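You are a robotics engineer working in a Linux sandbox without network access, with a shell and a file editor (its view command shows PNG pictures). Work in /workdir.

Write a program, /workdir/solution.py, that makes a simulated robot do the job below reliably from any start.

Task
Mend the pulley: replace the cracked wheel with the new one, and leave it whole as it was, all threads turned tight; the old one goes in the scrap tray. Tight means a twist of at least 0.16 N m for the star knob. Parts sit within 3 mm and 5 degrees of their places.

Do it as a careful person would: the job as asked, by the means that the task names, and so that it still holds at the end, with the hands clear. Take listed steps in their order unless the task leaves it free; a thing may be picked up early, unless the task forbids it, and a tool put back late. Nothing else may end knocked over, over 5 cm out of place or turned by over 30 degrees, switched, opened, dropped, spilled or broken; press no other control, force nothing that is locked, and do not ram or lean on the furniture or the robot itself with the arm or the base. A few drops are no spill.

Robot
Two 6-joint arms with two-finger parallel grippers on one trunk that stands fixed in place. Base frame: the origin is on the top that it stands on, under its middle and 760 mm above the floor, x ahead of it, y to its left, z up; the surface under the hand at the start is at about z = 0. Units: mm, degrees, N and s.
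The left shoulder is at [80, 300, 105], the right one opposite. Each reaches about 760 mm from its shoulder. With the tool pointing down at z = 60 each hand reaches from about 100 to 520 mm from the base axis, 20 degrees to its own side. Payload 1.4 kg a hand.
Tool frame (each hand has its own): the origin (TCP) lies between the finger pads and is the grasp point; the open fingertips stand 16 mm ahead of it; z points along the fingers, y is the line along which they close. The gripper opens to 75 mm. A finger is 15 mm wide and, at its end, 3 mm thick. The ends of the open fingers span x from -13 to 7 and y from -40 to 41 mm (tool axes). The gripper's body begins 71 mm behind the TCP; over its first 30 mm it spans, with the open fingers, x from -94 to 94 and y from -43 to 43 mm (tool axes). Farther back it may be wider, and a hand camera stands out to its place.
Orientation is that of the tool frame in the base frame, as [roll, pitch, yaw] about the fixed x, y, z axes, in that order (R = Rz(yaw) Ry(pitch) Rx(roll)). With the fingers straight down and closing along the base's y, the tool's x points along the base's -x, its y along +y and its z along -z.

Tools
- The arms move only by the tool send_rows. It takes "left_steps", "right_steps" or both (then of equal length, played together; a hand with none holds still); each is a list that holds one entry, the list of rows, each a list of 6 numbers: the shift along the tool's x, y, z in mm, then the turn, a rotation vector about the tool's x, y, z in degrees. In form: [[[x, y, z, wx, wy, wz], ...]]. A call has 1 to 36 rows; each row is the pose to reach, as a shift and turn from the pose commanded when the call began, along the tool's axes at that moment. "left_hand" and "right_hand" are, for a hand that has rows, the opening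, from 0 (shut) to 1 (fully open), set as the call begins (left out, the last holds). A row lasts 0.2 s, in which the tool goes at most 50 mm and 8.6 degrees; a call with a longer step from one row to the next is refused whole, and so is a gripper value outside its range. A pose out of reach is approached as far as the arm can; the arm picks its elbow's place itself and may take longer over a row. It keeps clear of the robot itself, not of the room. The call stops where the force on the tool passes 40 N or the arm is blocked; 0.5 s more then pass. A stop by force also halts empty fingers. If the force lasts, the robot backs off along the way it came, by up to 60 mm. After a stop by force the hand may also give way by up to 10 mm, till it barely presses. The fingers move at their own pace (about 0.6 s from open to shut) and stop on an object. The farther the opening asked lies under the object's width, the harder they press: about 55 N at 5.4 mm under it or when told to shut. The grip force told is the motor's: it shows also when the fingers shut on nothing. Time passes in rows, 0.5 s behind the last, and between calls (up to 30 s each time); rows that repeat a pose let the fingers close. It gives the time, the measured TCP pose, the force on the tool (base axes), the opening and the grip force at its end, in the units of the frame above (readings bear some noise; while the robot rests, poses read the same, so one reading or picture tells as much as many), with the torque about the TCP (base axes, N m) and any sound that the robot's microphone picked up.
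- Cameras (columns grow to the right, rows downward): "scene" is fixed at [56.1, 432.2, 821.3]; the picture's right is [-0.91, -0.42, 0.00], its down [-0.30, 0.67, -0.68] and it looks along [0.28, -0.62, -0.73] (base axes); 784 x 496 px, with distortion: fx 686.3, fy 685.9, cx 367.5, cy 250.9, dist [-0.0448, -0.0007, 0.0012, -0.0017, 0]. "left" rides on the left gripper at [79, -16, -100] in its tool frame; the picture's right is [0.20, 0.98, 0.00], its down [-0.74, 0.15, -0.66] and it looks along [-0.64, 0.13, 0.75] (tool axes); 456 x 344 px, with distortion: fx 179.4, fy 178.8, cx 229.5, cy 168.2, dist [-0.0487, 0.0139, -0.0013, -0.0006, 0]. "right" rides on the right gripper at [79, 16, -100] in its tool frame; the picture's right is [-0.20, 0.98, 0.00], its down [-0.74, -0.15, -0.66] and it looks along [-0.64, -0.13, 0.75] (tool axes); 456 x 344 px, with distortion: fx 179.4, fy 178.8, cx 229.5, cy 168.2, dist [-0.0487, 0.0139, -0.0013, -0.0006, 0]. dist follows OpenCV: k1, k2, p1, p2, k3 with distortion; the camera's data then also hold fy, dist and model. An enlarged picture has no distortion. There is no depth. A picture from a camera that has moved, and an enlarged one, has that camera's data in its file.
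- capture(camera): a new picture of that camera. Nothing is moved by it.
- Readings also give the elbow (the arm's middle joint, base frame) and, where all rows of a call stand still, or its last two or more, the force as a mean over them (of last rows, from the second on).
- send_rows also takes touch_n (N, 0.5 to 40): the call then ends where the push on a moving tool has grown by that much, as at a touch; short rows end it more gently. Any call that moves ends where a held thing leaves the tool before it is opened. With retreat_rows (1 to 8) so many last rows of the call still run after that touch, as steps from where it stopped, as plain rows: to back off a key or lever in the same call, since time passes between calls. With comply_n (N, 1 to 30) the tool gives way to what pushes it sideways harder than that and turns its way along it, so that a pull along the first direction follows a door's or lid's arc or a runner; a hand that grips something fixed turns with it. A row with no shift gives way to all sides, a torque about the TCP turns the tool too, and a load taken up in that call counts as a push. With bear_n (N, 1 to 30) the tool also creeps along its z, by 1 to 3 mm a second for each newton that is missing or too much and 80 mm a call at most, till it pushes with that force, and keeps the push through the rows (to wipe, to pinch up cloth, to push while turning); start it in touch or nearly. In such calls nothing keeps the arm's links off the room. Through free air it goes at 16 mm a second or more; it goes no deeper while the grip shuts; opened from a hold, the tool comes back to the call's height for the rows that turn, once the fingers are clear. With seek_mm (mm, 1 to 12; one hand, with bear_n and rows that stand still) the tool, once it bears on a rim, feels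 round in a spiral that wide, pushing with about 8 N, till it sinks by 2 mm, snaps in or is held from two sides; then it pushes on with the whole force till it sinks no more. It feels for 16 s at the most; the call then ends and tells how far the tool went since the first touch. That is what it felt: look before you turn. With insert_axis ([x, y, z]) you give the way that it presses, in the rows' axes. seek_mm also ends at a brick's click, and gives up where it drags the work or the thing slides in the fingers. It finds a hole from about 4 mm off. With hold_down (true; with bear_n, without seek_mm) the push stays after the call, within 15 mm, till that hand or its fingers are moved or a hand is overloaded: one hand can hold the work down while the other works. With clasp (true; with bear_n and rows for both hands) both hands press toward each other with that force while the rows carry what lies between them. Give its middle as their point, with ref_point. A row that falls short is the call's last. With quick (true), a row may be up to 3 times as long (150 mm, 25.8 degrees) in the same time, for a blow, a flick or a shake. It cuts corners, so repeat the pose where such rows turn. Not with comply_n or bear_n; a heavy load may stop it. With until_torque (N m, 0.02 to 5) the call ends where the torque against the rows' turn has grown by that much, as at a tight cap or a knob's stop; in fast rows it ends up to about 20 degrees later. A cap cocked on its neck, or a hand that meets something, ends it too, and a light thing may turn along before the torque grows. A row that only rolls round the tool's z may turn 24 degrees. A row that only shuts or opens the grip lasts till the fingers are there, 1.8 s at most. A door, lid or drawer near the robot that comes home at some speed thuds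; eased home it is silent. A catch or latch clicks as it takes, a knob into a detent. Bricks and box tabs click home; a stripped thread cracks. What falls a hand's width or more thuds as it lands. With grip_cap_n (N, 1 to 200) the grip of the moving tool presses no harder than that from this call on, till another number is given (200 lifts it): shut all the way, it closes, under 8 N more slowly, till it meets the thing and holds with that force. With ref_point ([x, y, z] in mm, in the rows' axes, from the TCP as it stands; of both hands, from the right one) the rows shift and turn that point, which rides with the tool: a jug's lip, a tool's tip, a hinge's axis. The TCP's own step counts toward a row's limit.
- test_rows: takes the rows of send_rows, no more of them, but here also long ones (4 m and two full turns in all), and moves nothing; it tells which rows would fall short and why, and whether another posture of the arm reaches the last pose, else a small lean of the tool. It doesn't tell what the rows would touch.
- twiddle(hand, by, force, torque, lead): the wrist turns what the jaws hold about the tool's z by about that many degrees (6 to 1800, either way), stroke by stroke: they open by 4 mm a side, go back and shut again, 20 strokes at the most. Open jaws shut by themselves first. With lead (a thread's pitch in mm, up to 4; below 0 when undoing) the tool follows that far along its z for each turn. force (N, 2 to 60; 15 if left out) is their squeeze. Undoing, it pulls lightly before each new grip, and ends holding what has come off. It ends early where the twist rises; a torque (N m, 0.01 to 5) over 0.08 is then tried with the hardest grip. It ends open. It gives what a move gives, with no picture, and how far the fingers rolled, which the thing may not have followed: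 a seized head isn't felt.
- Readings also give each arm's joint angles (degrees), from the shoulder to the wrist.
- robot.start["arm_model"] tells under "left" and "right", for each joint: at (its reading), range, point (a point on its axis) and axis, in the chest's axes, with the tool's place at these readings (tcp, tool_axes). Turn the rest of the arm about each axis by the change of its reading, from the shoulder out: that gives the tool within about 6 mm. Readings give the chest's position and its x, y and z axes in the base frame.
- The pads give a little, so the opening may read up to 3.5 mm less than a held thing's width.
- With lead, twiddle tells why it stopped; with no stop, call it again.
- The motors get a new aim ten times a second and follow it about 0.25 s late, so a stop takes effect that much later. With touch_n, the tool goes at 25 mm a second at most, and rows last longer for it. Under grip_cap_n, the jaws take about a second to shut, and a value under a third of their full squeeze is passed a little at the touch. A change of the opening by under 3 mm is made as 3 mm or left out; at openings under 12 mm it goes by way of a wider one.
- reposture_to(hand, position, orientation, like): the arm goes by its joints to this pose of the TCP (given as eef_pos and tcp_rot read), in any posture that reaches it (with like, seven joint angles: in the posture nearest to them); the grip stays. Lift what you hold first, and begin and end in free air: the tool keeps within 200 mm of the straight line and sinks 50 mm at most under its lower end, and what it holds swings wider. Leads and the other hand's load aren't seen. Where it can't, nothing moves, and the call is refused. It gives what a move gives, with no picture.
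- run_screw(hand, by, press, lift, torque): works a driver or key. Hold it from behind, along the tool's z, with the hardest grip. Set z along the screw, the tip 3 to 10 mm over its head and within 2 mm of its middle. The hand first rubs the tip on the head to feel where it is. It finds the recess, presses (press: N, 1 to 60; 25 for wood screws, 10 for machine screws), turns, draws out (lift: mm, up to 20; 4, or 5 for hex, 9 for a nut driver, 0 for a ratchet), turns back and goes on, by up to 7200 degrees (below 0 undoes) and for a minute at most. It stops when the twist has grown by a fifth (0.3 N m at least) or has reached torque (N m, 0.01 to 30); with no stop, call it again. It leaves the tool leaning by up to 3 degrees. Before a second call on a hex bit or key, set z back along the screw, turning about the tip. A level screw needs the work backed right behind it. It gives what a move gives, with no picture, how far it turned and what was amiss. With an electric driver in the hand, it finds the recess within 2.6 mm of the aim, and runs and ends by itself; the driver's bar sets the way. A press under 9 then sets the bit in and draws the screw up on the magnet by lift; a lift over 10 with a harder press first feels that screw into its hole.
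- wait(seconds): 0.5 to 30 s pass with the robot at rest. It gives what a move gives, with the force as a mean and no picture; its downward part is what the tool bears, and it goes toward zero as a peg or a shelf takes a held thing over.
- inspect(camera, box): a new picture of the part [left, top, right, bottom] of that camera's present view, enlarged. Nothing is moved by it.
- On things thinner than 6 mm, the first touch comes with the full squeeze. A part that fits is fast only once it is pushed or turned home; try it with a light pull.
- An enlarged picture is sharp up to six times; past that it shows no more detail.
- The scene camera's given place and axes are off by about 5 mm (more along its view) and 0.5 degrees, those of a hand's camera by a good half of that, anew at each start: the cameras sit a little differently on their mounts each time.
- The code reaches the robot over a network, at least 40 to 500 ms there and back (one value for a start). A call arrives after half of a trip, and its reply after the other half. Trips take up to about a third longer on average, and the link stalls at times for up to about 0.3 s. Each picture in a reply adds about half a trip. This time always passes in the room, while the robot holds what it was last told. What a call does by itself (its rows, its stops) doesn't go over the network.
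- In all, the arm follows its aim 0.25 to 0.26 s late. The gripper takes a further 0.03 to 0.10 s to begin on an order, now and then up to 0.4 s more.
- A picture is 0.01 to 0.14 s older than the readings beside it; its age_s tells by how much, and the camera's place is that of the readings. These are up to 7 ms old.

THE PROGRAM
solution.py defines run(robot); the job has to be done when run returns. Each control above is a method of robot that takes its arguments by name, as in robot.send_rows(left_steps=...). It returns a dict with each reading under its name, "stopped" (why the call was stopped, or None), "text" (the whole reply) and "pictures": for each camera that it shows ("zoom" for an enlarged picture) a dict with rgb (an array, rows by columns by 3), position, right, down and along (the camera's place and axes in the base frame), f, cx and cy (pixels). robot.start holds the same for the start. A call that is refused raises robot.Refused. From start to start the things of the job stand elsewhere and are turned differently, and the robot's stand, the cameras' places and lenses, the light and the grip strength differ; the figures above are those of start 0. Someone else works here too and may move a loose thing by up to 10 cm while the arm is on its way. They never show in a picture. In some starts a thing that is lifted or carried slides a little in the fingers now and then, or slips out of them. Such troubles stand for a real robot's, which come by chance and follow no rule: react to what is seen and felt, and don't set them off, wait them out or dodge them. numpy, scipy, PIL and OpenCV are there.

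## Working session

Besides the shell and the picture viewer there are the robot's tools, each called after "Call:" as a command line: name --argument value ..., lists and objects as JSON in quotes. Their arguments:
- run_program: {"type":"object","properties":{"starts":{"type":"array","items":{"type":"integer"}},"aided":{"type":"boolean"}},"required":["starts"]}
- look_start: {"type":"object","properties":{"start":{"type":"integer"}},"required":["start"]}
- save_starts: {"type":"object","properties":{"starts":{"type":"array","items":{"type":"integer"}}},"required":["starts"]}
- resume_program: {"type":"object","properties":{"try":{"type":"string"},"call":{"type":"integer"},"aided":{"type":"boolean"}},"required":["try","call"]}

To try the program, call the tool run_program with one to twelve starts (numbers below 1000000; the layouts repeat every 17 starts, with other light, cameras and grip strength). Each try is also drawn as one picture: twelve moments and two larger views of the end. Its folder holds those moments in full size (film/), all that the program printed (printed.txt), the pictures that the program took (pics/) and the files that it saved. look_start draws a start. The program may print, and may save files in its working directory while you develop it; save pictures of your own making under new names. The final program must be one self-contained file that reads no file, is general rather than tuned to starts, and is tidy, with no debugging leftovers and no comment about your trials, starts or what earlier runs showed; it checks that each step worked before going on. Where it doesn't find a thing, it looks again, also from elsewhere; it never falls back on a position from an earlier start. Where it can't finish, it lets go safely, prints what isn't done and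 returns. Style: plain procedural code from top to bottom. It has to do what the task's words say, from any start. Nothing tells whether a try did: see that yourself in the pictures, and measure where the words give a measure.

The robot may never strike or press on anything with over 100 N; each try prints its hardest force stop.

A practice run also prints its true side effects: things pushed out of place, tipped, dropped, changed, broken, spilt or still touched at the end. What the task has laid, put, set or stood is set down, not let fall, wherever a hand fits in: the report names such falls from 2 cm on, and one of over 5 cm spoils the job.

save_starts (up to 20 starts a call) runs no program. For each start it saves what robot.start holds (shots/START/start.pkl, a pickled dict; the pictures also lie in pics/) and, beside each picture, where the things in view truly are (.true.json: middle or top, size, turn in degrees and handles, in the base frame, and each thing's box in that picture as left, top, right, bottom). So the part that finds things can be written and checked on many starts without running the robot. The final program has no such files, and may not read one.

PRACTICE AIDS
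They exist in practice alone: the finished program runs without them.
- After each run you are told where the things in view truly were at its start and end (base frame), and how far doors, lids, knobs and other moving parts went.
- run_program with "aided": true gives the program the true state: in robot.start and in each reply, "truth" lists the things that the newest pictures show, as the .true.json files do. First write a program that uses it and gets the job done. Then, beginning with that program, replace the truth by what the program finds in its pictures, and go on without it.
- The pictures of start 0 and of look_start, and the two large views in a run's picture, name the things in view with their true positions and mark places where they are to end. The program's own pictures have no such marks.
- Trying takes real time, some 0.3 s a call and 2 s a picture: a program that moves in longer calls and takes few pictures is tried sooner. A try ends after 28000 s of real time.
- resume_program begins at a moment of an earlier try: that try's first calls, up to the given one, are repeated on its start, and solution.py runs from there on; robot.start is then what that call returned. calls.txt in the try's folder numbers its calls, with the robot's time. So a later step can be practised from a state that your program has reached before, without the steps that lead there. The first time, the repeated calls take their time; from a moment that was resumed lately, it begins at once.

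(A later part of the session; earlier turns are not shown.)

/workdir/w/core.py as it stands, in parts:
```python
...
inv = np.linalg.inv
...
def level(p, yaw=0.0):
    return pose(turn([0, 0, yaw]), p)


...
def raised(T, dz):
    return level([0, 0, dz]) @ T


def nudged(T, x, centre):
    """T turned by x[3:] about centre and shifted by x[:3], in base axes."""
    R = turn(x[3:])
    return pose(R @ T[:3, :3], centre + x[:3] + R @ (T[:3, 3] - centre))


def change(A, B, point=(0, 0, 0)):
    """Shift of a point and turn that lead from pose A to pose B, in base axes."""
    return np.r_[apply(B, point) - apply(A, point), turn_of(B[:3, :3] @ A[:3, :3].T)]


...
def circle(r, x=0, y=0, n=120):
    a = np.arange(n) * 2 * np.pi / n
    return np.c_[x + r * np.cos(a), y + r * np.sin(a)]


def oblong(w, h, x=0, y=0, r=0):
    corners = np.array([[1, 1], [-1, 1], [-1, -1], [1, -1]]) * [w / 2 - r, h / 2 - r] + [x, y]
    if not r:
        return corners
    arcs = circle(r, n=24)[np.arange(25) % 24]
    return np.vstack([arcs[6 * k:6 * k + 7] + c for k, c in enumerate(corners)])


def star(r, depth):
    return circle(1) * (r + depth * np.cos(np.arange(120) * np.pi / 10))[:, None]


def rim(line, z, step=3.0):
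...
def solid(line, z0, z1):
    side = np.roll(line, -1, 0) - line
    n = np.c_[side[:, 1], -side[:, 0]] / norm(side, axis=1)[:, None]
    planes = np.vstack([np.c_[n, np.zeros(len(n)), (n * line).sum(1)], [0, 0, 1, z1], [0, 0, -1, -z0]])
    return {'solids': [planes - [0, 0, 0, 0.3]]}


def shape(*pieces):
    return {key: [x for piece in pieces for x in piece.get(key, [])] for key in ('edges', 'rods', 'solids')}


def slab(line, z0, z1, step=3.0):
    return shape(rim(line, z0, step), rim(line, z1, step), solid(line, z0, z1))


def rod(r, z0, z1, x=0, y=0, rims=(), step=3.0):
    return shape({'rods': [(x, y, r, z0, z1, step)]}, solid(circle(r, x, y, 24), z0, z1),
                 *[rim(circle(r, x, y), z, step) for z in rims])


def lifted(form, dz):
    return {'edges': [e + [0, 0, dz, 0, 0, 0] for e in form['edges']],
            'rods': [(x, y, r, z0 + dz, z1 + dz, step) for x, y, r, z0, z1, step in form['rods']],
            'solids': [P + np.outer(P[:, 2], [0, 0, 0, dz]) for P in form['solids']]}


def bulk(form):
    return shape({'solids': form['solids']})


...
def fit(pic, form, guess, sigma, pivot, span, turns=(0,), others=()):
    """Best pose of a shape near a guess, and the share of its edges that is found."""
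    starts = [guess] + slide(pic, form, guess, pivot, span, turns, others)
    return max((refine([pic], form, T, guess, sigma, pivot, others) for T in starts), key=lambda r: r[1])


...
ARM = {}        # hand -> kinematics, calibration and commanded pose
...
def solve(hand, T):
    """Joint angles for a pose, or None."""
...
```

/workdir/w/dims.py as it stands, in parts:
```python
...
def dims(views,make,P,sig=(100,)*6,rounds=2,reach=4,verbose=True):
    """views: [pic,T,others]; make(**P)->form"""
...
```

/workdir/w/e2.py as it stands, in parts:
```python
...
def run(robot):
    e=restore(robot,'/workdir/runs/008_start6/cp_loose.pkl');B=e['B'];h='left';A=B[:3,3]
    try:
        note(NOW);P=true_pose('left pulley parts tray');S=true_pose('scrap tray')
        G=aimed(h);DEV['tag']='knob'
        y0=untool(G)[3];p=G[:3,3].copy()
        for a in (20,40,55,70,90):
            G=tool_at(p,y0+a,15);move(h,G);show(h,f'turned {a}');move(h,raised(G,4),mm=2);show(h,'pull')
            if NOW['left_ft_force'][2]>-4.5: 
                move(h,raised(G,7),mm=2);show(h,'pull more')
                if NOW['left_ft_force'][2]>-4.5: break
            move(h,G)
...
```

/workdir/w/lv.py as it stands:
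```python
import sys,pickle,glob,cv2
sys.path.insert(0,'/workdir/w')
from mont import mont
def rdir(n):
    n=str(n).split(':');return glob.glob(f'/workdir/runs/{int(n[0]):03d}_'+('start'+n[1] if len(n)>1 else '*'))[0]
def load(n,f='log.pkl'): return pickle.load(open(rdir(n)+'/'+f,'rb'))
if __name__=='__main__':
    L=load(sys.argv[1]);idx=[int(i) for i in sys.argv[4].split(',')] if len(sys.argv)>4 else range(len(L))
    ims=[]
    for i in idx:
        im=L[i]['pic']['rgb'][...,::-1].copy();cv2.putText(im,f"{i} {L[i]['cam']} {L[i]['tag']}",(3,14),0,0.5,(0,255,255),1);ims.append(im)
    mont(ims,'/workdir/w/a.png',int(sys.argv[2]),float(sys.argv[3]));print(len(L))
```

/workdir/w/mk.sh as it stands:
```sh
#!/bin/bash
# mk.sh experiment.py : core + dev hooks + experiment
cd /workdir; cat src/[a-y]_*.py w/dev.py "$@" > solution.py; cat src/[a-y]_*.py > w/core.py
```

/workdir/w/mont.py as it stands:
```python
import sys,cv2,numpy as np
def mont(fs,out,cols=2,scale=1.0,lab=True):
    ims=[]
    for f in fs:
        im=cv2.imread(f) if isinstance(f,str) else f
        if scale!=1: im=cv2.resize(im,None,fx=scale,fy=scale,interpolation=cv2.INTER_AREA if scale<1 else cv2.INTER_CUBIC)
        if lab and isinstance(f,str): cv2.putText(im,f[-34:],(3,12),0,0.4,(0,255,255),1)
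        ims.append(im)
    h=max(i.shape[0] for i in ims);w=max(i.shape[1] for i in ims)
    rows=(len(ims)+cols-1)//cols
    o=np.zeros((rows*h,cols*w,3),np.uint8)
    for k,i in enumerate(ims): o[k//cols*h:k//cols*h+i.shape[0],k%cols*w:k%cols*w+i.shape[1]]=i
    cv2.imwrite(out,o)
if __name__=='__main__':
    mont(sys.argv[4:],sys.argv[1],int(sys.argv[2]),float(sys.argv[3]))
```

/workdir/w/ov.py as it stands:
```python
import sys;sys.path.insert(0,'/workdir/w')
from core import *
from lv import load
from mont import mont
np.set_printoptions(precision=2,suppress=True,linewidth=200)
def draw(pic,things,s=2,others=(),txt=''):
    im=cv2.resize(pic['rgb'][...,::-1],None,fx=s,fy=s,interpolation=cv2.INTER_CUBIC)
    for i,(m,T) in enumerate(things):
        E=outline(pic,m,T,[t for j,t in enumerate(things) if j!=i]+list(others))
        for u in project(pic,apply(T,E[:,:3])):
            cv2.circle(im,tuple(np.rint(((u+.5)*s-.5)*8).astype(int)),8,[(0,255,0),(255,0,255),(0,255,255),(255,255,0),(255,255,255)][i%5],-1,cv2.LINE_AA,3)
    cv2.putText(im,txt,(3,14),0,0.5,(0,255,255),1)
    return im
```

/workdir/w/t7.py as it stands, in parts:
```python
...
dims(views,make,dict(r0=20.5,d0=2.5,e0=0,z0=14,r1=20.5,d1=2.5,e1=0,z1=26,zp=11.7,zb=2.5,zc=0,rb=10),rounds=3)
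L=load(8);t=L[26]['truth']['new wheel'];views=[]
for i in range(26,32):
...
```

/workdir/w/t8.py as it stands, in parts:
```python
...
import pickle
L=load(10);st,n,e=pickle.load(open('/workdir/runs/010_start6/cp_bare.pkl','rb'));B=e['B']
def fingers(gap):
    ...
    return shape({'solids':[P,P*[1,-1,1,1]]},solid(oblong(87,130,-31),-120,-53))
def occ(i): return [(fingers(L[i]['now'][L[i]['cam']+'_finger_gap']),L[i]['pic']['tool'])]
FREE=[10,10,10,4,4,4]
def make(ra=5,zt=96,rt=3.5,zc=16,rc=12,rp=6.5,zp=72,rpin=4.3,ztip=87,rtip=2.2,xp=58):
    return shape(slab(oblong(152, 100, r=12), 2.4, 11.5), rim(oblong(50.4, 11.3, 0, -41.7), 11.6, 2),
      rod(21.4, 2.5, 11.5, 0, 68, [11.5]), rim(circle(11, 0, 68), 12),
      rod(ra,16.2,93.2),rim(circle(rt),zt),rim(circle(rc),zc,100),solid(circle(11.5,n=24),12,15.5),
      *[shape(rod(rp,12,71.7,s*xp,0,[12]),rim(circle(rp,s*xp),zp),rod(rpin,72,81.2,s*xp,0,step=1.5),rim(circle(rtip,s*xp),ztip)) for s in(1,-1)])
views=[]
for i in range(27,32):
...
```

View /workdir/w/a.png

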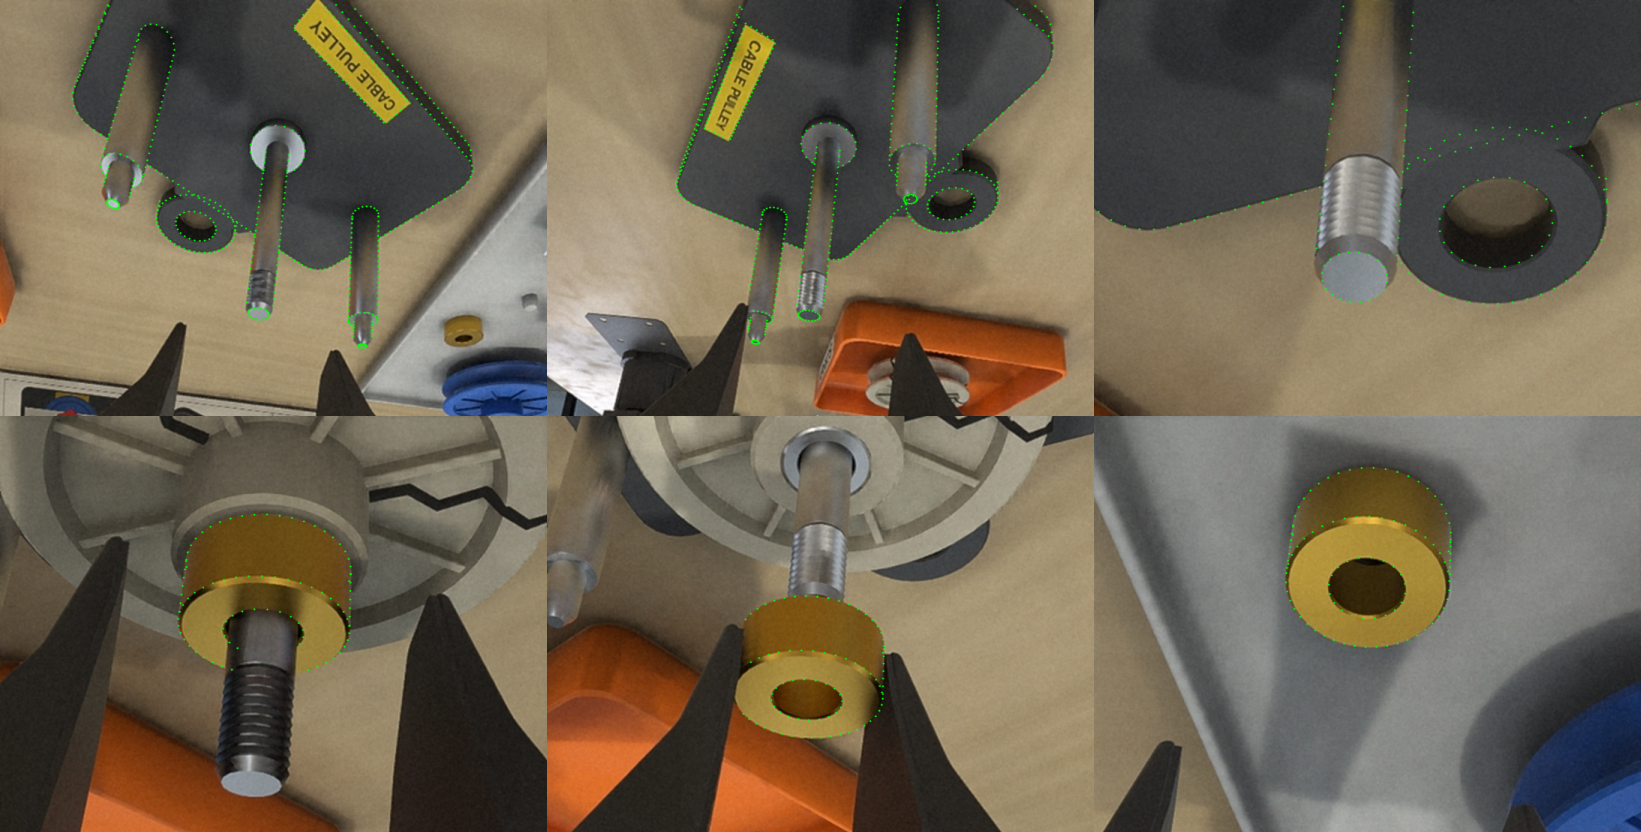

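```bash
cd /workdir && cat > w/t9.py <<'EOF'
from dims import *
import pickle
L=load(10);st,n,e=pickle.load(open('/workdir/runs/010_start6/cp_bare.pkl','rb'));B=e['B']
exec(open('t8.py').read().split("L=load(10)")[1].split('\n',1)[1].split("views=[]")[0])
BL=make(ra=4.95,zt=96.2,rt=3.95,zc=15.8,rc=11.7,rp=6.45,zp=72.2,rpin=4,ztip=85.2,rtip=1.8,xp=58.1)
def wh(z0=13.5,z1=29.7,z2=31.8,r2=36,rh=15,zh=43,R=44,rb=8.5,ri=5.45): return shape(rim(circle(R,n=60),z0,2.9),rim(circle(R),z1,2.9),solid(circle(43,n=24),13.5,29.5),rim(circle(r2),z2,2.9),rod(rh,31,42.8),rim(circle(rh),zh,2.05),rim(circle(rb),44,2),rim(circle(ri),44,2))
def sp(r=12.5,z0=.7,z1=11.4,ri=5.8): return shape(rod(r,.5,11.4,step=1.5),rim(circle(r),z0,1.7),rim(circle(r),z1,1.7),rim(circle(ri),12,1.7))
ims=[]
for i in range(12,17):
    pic=L[i]['pic'];F=shape(BL,lifted(wh(),16),bulk(lifted(sp(),60)))
    T,q=fit(pic,F,B,[3,3,3,.5,.5,.5],[0,0,50],8,(0,),occ(i))
    U,q2=fit(pic,sp(),raised(T,60),[5,5,5,.3,.3,.1],[0,0,6],6,(0,),occ(i)+[(BL,T)]);print(i,round(q,2),round(q2,2),change(B,T,[0,0,60]),change(raised(T,60),U,[0,0,6]))
    ims.append(draw(pic,[(F,T),(sp(),U)],2,occ(i)))
# wheel
views=[];L8=load(8)
for i in (20,21,22,23):
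    o=occ(i)+[(BL,B)];T,q=fit(L[i]['pic'],wh(),raised(B,16),[5,5,5,2,2,.1],[0,0,30],8,(0,),o);views.append([L[i]['pic'],T,o]);print('old',i,round(q,2),change(raised(B,16),T,[0,0,30]))
for i in range(26,32):
    t=L8[i]['truth']['new wheel'];G=level(t['centre'][:2]+[4]);T,q=fit(L8[i]['pic'],wh(),G,[10,10,10,2,2,.1],[0,0,30],15);views.append([L8[i]['pic'],T,[]]);print('new',i,round(q,2),change(G,T,[0,0,30]))
P=dims(views,wh,dict(z0=13.5,z1=29.7,z2=31.8,r2=36,rh=15,zh=43,rb=8.5,ri=5.45),sig=(100,100,100,3,3,.1))
ims=ims[::2]+[draw(v[0],[(wh(**P),v[1])],2,v[2]) for v in (views[0],views[2],views[5])]
mont(ims,'/workdir/w/a.png',3,.6)
EOF
cat > w/t10.py <<'EOF'
from ov import *
import core
S=load(10,'sent.pkl');core.ARM.update(load(10,'arm.pkl'))
for h in('left','right'):
    D=[s for s in S if s[0]==h and np.abs(s[4]).max()<3.5 and not(s[6] in('old',) and 583<s[7]<596)]
    prev=None;sg=[];last=np.zeros(6);Q=[]
    for s in D:
        q0,q1=solve(h,s[1]),solve(h,s[3]);last=np.where(np.abs(q1-q0)>.12,np.sign(q1-q0),0);sg.append(last);Q.append(q1)
    sg=np.array(sg);Q=np.array(Q)
    def res(x,raw=False):
        X=nudged(np.eye(4),x[:6],np.array([300.,0,100]));E=np.array([q-solve(h,X@s[2]) for q,s in zip(Q,D)])
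        if raw: return E
        return np.r_[((E+sg*x[6:12]-x[12:18])*(sg!=0)).ravel(),x[12:18]*.3]
    x=least_squares(res,np.zeros(18),diff_step=None,x_scale=1,loss='soft_l1',f_scale=.1,max_nfev=6,jac=lambda x:np.array([(res(x+.05*e)-res(x-.05*e))/.1 for e in np.eye(18)]).T).x
    print(h,'X',x[:6],'db',x[6:12],'off',x[12:18]);r=res(x)[:-6].reshape(-1,6);print('rms',np.sqrt((r**2).sum(0)/(sg!=0).sum(0)),(sg!=0).sum(0))
    E=res(x,True)
    if h=='left':
        for s,e,g in list(zip(D,E,sg))[:40]: print(s[7],s[6],e,g.astype(int))
EOF
cd w && python3 t9.py; python3 t10.py
```

```text
12 0.78 0.95 [-0.92 -0.54  1.06 -0.22 -0.14 -0.04] [ 0.13  0.24 -0.38 -0.02 -0.05  0.  ]
13 0.75 0.94 [-1.61 -0.03  2.24 -0.5  -0.02  0.18] [-0.58  0.72  0.12 -0.14 -0.18  0.  ]
14 0.8 0.99 [-0.09 -0.08  0.4  -0.18  0.1   0.14] [ 0.25  0.02 -0.49 -0.05  0.    0.  ]
15 0.79 0.97 [-2.25  0.03  0.34 -0.28 -0.04  0.08] [-0.05  0.31 -0.08 -0.08 -0.01 -0.  ]
16 0.74 1.0 [-2.15  0.2   0.71 -0.26 -0.05  0.16] [-0.    1.27  0.46 -0.06 -0.07  0.  ]
old 20 0.81 [-1.18 -0.92 -0.54  0.86  0.36 -0.  ]
old 21 0.86 [-1.33  0.35  0.63  0.27 -0.31  0.  ]
old 22 0.78 [-2.27  0.44  0.65  0.73 -0.4   0.  ]
old 23 0.79 [-0.86 -0.3   0.37  0.16  0.47  0.  ]
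new 26 0.95 [-2.7   6.32 -1.81  0.99 -0.17 -0.  ]
new 27 0.89 [-4.32  5.81 -1.03 -0.42 -0.61 -0.  ]
new 28 0.8 [-4.7   4.61 -0.13  0.12 -1.72  0.  ]
new 29 0.95 [-3.91  4.49 -1.39 -0.26 -0.08  0.  ]
new 30 0.94 [-3.46  4.01 -0.71  1.41 -0.29 -0.  ]
new 31 0.93 [-3.26  5.34 -1.51  0.31 -0.54  0.  ]
z0=13.79(0.10), z1=30.42(0.07), z2=32.08(0.07), r2=35.61(0.03), rh=14.84(0.03), zh=43.37(0.07), rb=8.43(0.05), ri=5.40(0.06)
hits 0:0.95/421 1:0.90/873 2:0.93/697 3:0.90/418 4:0.97/239 5:0.98/170 6:0.94/36 7:0.94/36
left X [-1.05  1.18 -0.02 -0.17  0.55  0.5 ] db [-0.05  0.12  0.14  0.47  0.41  0.35] off [ 0.04 -0.07 -0.07  0.13  0.16  0.  ]
rms [0.13 0.19 0.22 0.3  0.29 0.27] [31 42 55 51 19 25]
424.8 knob [ 0.21 -0.03 -0.01 -0.09 -0.04 -0.24] [ 0  1 -1  1  1  1]
426.4 knob [ 0.09 -0.09  0.13 -0.24 -0.15 -0.36] [-1  0 -1  1  0 -1]
427.9 knob [ 0.06 -0.05  0.1  -0.18 -0.05 -0.28] [ 0  0 -1  1  0  0]
430.3 knob [ 0.04 -0.14  0.11 -0.32 -0.01 -0.24] [ 0  0 -1  1  0  0]
436.9 knob [-0.04  0.15 -0.39  0.69  0.53  0.3 ] [-1 -1  1 -1 -1 -1]
438.7 knob [ 0.14  0.06 -0.65  0.85  0.54  0.29] [ 1  1  1 -1  0  0]
441.4 knob [ 0.03  0.07 -0.46  0.55  0.52  0.17] [ 0  1  1 -1  0  0]
443.0 knob [ 0.19  0.08 -0.63  0.82  0.53  0.24] [ 1  1  1 -1  0  0]
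444.6 knob [ 0.16 -0.09 -0.47  0.71  0.53  0.21] [ 0  1  1 -1  0  0]
451.0 knob [ 0.27 -0.39 -0.03  0.46  0.6   0.34] [ 0  0  1 -1  0  0]
453.4 knob [ 0.17 -0.06  0.35 -0.66  0.51  0.25] [-1 -1 -1  1  0 -1]
455.2 knob [ 0.05 -0.09  0.43 -0.79  0.47  0.19] [-1 -1 -1  1  0  0]
460.6 axle [ 0.26 -0.31 -0.18  0.82  0.73  0.69] [ 1  1 -1 -1 -1 -1]
465.1 axle [ 0.04 -0.15  0.12 -0.64 -0.28 -0.55] [1 0 1 1 1 1]
471.3 cover [ 0.24 -0.29  0.08 -0.47  0.81  0.54] [-1  1 -1  1 -1 -1]
472.7 cover [ 0.3  -0.37  0.19 -0.    0.73  0.53] [ 1  0  1 -1  0  0]
473.9 cover [ 0.21 -0.28  0.21  0.15  0.7   0.59] [-1  1 -1  0 -1 -1]
475.1 cover [ 0.19 -0.17  0.01  0.13  0.77  0.8 ] [ 0  0 -1 -1  0  0]
476.3 cover [ 0.18 -0.06 -0.18  0.15  0.6   0.48] [ 0  0  0  0 -1 -1]
477.5 cover [ 0.3   0.04 -0.11  0.05  0.51  0.21] [0 0 1 0 0 0]
479.3 cover [ 0.2  -0.31  0.11  0.04  0.47  0.26] [ 0  0  1 -1  0  0]
480.5 cover [ 0.03 -0.12 -0.08  0.    0.33 -0.05] [-1  1 -1  0  0  0]
481.8 cover [ 0.11 -0.15  0.05 -0.04  0.24 -0.27] [ 1 -1  1  0  0  0]
482.9 cover [ 0.02 -0.06  0.04 -0.05  0.13 -0.55] [-1  0  0  0  0  0]
485.5 cover [-0.05 -0.13  0.16 -0.02  0.09 -0.28] [0 0 1 0 0 1]
487.2 cover [ 0.06  0.03  0.16 -0.13  0.06 -0.19] [ 0  0 -1  1  0  0]
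489.3 cover [ 0.03  0.23  0.16 -0.2   0.11 -0.16] [ 0  0 -1  1  0  0]
492.3 cover [ 0.01  0.31 -0.08 -0.13  0.06 -0.24] [ 0 -1 -1  1  0  0]
495.2 cover [-0.11 -0.17 -0.02 -0.46  0.63  0.46] [-1 -1  1  1  1 -1]
497.1 cover [ 0.06 -0.56 -0.25  0.78  0.5   0.32] [ 1  1  1 -1  0  0]
499.8 cover [-0.04 -0.39 -0.11  0.52  0.48  0.22] [-1  1  1 -1  0 -1]
501.4 cover [ 0.12 -0.48  0.06  0.43  0.6   0.36] [ 1  1  1 -1  0  1]
503.0 cover [-0.01 -0.5   0.06  0.35  0.54  0.28] [ 0  1  1 -1  0  0]
509.4 cover [ 0.09 -0.51 -0.07  0.46  0.44  0.2 ] [ 0  0  0  0  0 -1]
511.9 cover [-0.15 -0.   -0.03 -0.28  0.43  0.14] [-1 -1 -1  1  0 -1]
513.8 cover [ 0.01 -0.15  0.1  -0.33  0.47  0.11] [ 0  1 -1  1  0 -1]
517.9 spacer [-0.11 -0.28  0.28 -0.77 -0.54 -0.71] [ 1  1 -1 -1  1  1]
521.3 spacer [-0.21  0.09 -0.18  0.56  0.01  0.45] [ 1 -1  1 -1  1 -1]
525.0 spacer [ 0.05 -0.07 -0.06 -0.45  0.47  0.66] [-1  1 -1  1 -1 -1]
527.4 spacer [ 0.14  0.47 -0.77  0.92  0.47  0.58] [ 1 -1  1 -1  0  0]
right X [-0.2  -0.25 -0.17  0.02 -0.05  0.01] db [0.06 0.09 0.24 0.65 0.41 0.44] off [-0.01 -0.07  0.04  0.14 -0.05  0.12]
rms [0.15 0.19 0.15 0.35 0.46 0.43] [11 13 16 17  7 10]
```

View /workdir/w/a.png

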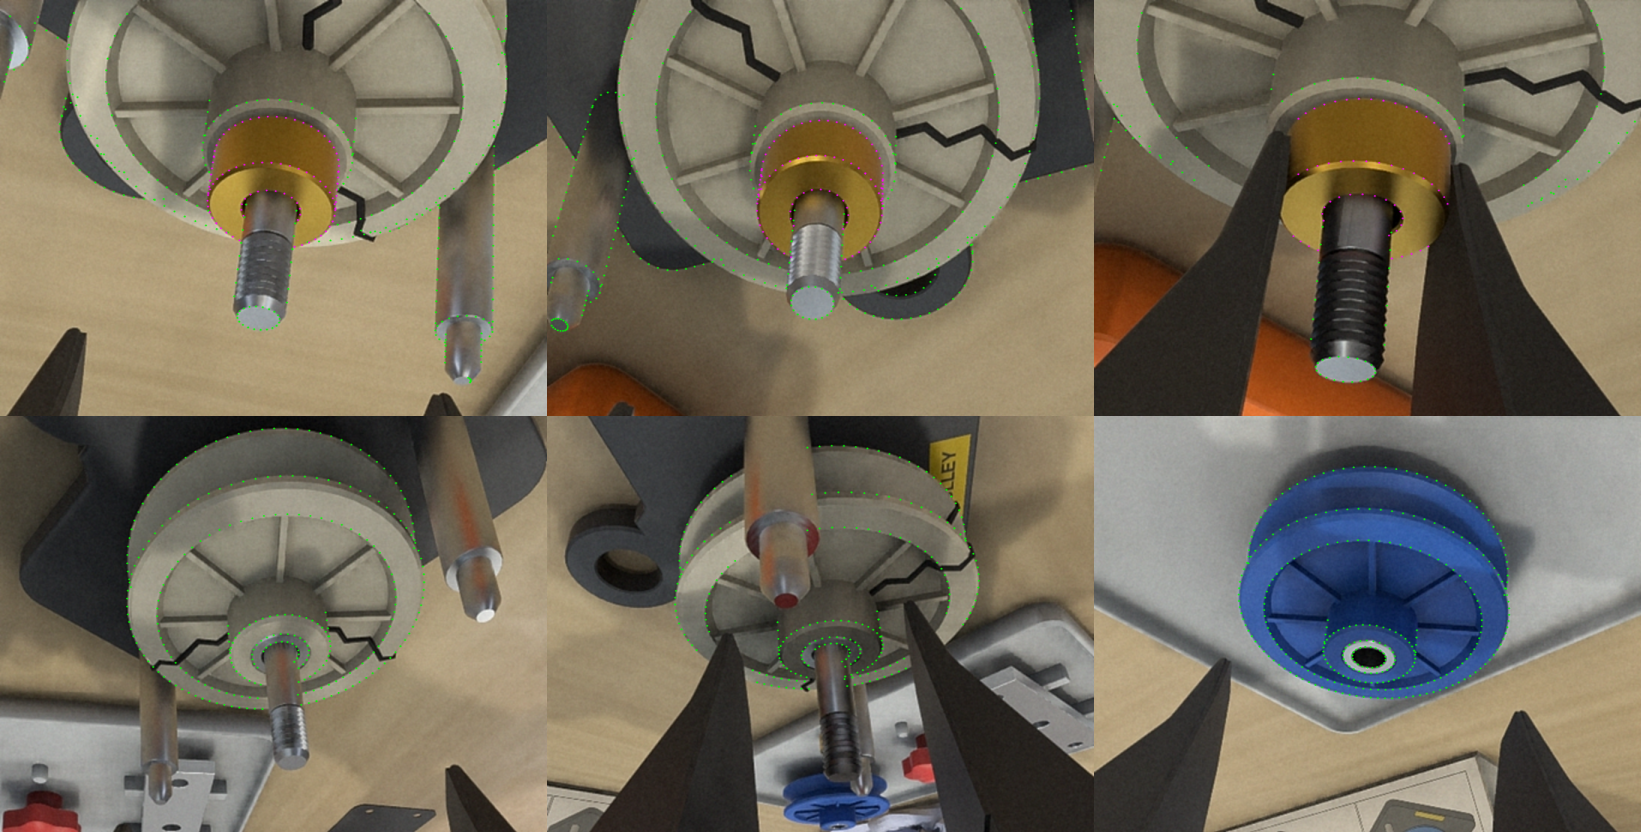

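```bash
cd /workdir && cat > src/c_parts.py <<'EOF'
def post(x):
    return shape(rod(6.45, 12, 72, x, 0, [12, 72.2]), rod(4, 72, 81.5, x, 0, step=1.5), rim(circle(1.8, x), 85.2))


def fingers(gap):
    finger = np.array([[1, 0, 0, 8.5], [0, 0, 1, 17], [0, 0, -1, 80], [-1, 0, 1, 24], [0, -1, 0, 0.5 - gap / 2],
                       [0, 1, 0.25, 9 + gap / 2]])
    return shape({'solids': [finger, finger * [1, -1, 1, 1]]}, solid(oblong(87, 130, -31), -120, -53))


BLOCK = shape(slab(oblong(152, 100, r=12), 2.4, 11.5), rim(oblong(50.4, 11.3, 0, -41.7), 11.6, 2),
              rod(21.4, 2.5, 11.5, 0, 68, [11.5]), rim(circle(11, 0, 68), 12), post(58.1), post(-58.1),
              rim(circle(11.7), 15.8), rod(4.95, 16, 94, step=2), rim(circle(3.95), 96.2))
COVER = shape(slab(oblong(140, 36), 0.3, 8), rim(circle(5, 58), 8), rim(circle(5, -58), 8), rim(circle(5.5), 8))
WHEEL = shape(rim(circle(44), 13.7), rim(circle(44), 30.3), solid(circle(43, n=24), 13.7, 30), rim(circle(35.6), 32),
              rod(14.85, 31, 43.3, rims=[43.3], step=2), rod(14.85, 0.7, 13, rims=[0.7], step=2),
              rim(circle(8.45), 44, 2), rim(circle(5.4), 44, 2))
SPACER = shape(rod(12.5, 0.7, 11.4, rims=[0.7, 11.4], step=1.5), rim(circle(5.8), 12, 1.5))
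KNOB = shape(rod(10.8, 0, 14, rims=[0], step=1.5), rim(star(21.1, 1.97), 14.7, 1.5), rim(star(21.1, 1.97), 25.5, 1.5),
             solid(circle(19, n=12), 14.7, 26))
EOF
w/mk.sh w/e2.py; cat > w/t11.py <<'EOF'
from dims import *
import pickle
L=load(10);st,n,e=pickle.load(open('/workdir/runs/010_start6/cp_bare.pkl','rb'));B=e['B']
def occ(i): return [(fingers(L[i]['now'][L[i]['cam']+'_finger_gap']),L[i]['pic']['tool'])]
FREE=[10,10,10,4,4,4];ims=[]
def cv(l=140,w=36,z0=.3,z1=8,r=5,rc=5.5,x=58): return shape(rim(oblong(l,w),z0,3.01),rim(oblong(l,w),z1,3.01),solid(oblong(139.5,35.5),.4,7.7),rim(circle(r,x),8),rim(circle(r,-x),8),rim(circle(rc),8))
views=[]
H=inv(L[8]['pic']['tool'])@raised(B,72)
for i in (5,6,7,8,9,10,11):
    pic=L[i]['pic'];G=raised(B,72) if i<8 else L[min(i,10)]['pic']['tool']@H
    o=occ(i)+[(BLOCK,B)];T,q=fit(pic,cv(),G,[5,5,5,2,2,2],[0,0,4],6,(0,),o);views.append([pic,T,o]);print(i,round(q,2),change(G,T,[0,0,4]))
P=dims(views,cv,dict(w=36,z0=.3,z1=8,r=5,rc=5.5,x=58))
ims+=[draw(v[0],[(cv(**P),v[1])],2,v[2]) for v in views[3:]]
for i in (0,1,2,3):
    pic=L[i]['pic'];t=L[[0,0,2,2][i]]['pic']['tool'];G=level(t[:3,3]-[0,0,22],0)
    o=occ(i)+[(fingers(42),t)]*(i==1);T,q=fit(pic,KNOB,G,[5,5,5,2,2,30],[0,0,18],8,range(-30,30,10),o);print(i,round(q,2),change(G,T,[0,0,18]));ims.append(draw(pic,[(KNOB,T)],2,o))
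L8=load(8);t=L8[32]['truth']['left pulley parts tray'];G=level(t['centre'][:2]+[0],t['yaw'])
def tr(w=200,l=300,z=15,wi=192,li=292,zi=15.5,u=32,v=-100,rw=7,rl=60,zr=14,pu=42,pv=-25,pz=12,pr=4):
    return shape(rim(oblong(w,l,r=10),z,6.01),rim(oblong(wi,li,r=6),zi,6.01),*[shape(rim(oblong(rw,rl,s*u,v),zr,3.01),solid(oblong(6,59,s*32,-100),4,13),rim(circle(pr,s*pu,pv),pz)) for s in(1,-1)])
views=[]
for i in (16,32,33,34,35):
    pic=L8[i]['pic'];o=[(fingers(75),pic['tool'])];T,q=fit(pic,tr(),G,[10,10,3,1,1,3],[0,0,4],15,(0,),o);views.append([pic,T,o]);print(i,round(q,2),change(G,T,[0,0,4]))
P=dims(views,tr,dict(z=15,wi=192,li=292,zi=15.5,u=32,v=-100,rw=7,rl=60,zr=14,pu=42,pv=-25,pz=12,pr=4),sig=(30,30,2,.5,.5,5))
ims+=[draw(v[0],[(tr(**P),v[1])],2,v[2]) for v in views[1:]]
mont(ims,'/workdir/w/a.png',4,.48)
EOF
cd w; python3 t11.py
```

```text
5 0.95 [ 0.19 -0.99 -0.18 -0.78  0.34 -0.5 ]
6 0.95 [-0.17 -1.26  0.68  0.14 -0.02  0.11]
7 0.95 [-0.37  0.24 -0.2   0.06  1.24  0.12]
8 0.97 [-0.11  0.63 -0.3  -0.53  0.49 -0.03]
9 0.98 [-0.15  0.69 -0.04  0.15  1.08  0.04]
10 0.97 [-0.75  0.82  0.15 -0.05  0.64  0.19]
11 0.98 [ 0.73  0.96  0.37 -0.41  0.6   0.12]
w=35.55(0.13), z0=0.19(0.14), z1=8.31(0.10), r=4.76(0.05), rc=5.69(0.08), x=58.35(0.09)
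hits 0:0.98/279 1:0.98/635 2:0.95/110 3:0.93/112 4:0.98/104
0 0.89 [  0.69  -0.36  -0.38  -0.25  -0.32 -32.08]
1 0.72 [-0.63 -6.18  1.21 -0.94  1.38 29.65]
2 0.91 [  0.64  -0.13  -0.29   0.54   0.42 -20.58]
3 0.88 [  2.11   0.02   0.3    0.3    0.3  -20.59]
16 0.8 [-3.66  1.35 -3.99  2.63 -0.28  0.4 ]
32 0.89 [-5.14  4.39 -1.2   0.3   0.27 -0.16]
33 0.81 [-4.97  6.11 -1.58  0.18  0.52  0.19]
34 0.81 [-3.62  4.49 -1.79  0.13  0.06 -0.24]
35 0.84 [-3.55  6.46 -1.15  0.34  0.11  0.31]
z=14.03(0.69), wi=195.06(0.33), li=295.14(0.33), zi=14.39(0.72), u=32.03(0.12), v=-100.31(0.24), rw=7.52(0.12), rl=59.12(0.42), zr=13.97(0.82), pu=42.79(0.23), pv=-25.92(0.37), pz=11.40(0.94), pr=4.77(0.15)
hits 0:0.96/502 1:0.98/503 2:0.89/207 3:0.52/100 4:0.87/201 5:0.59/100
```

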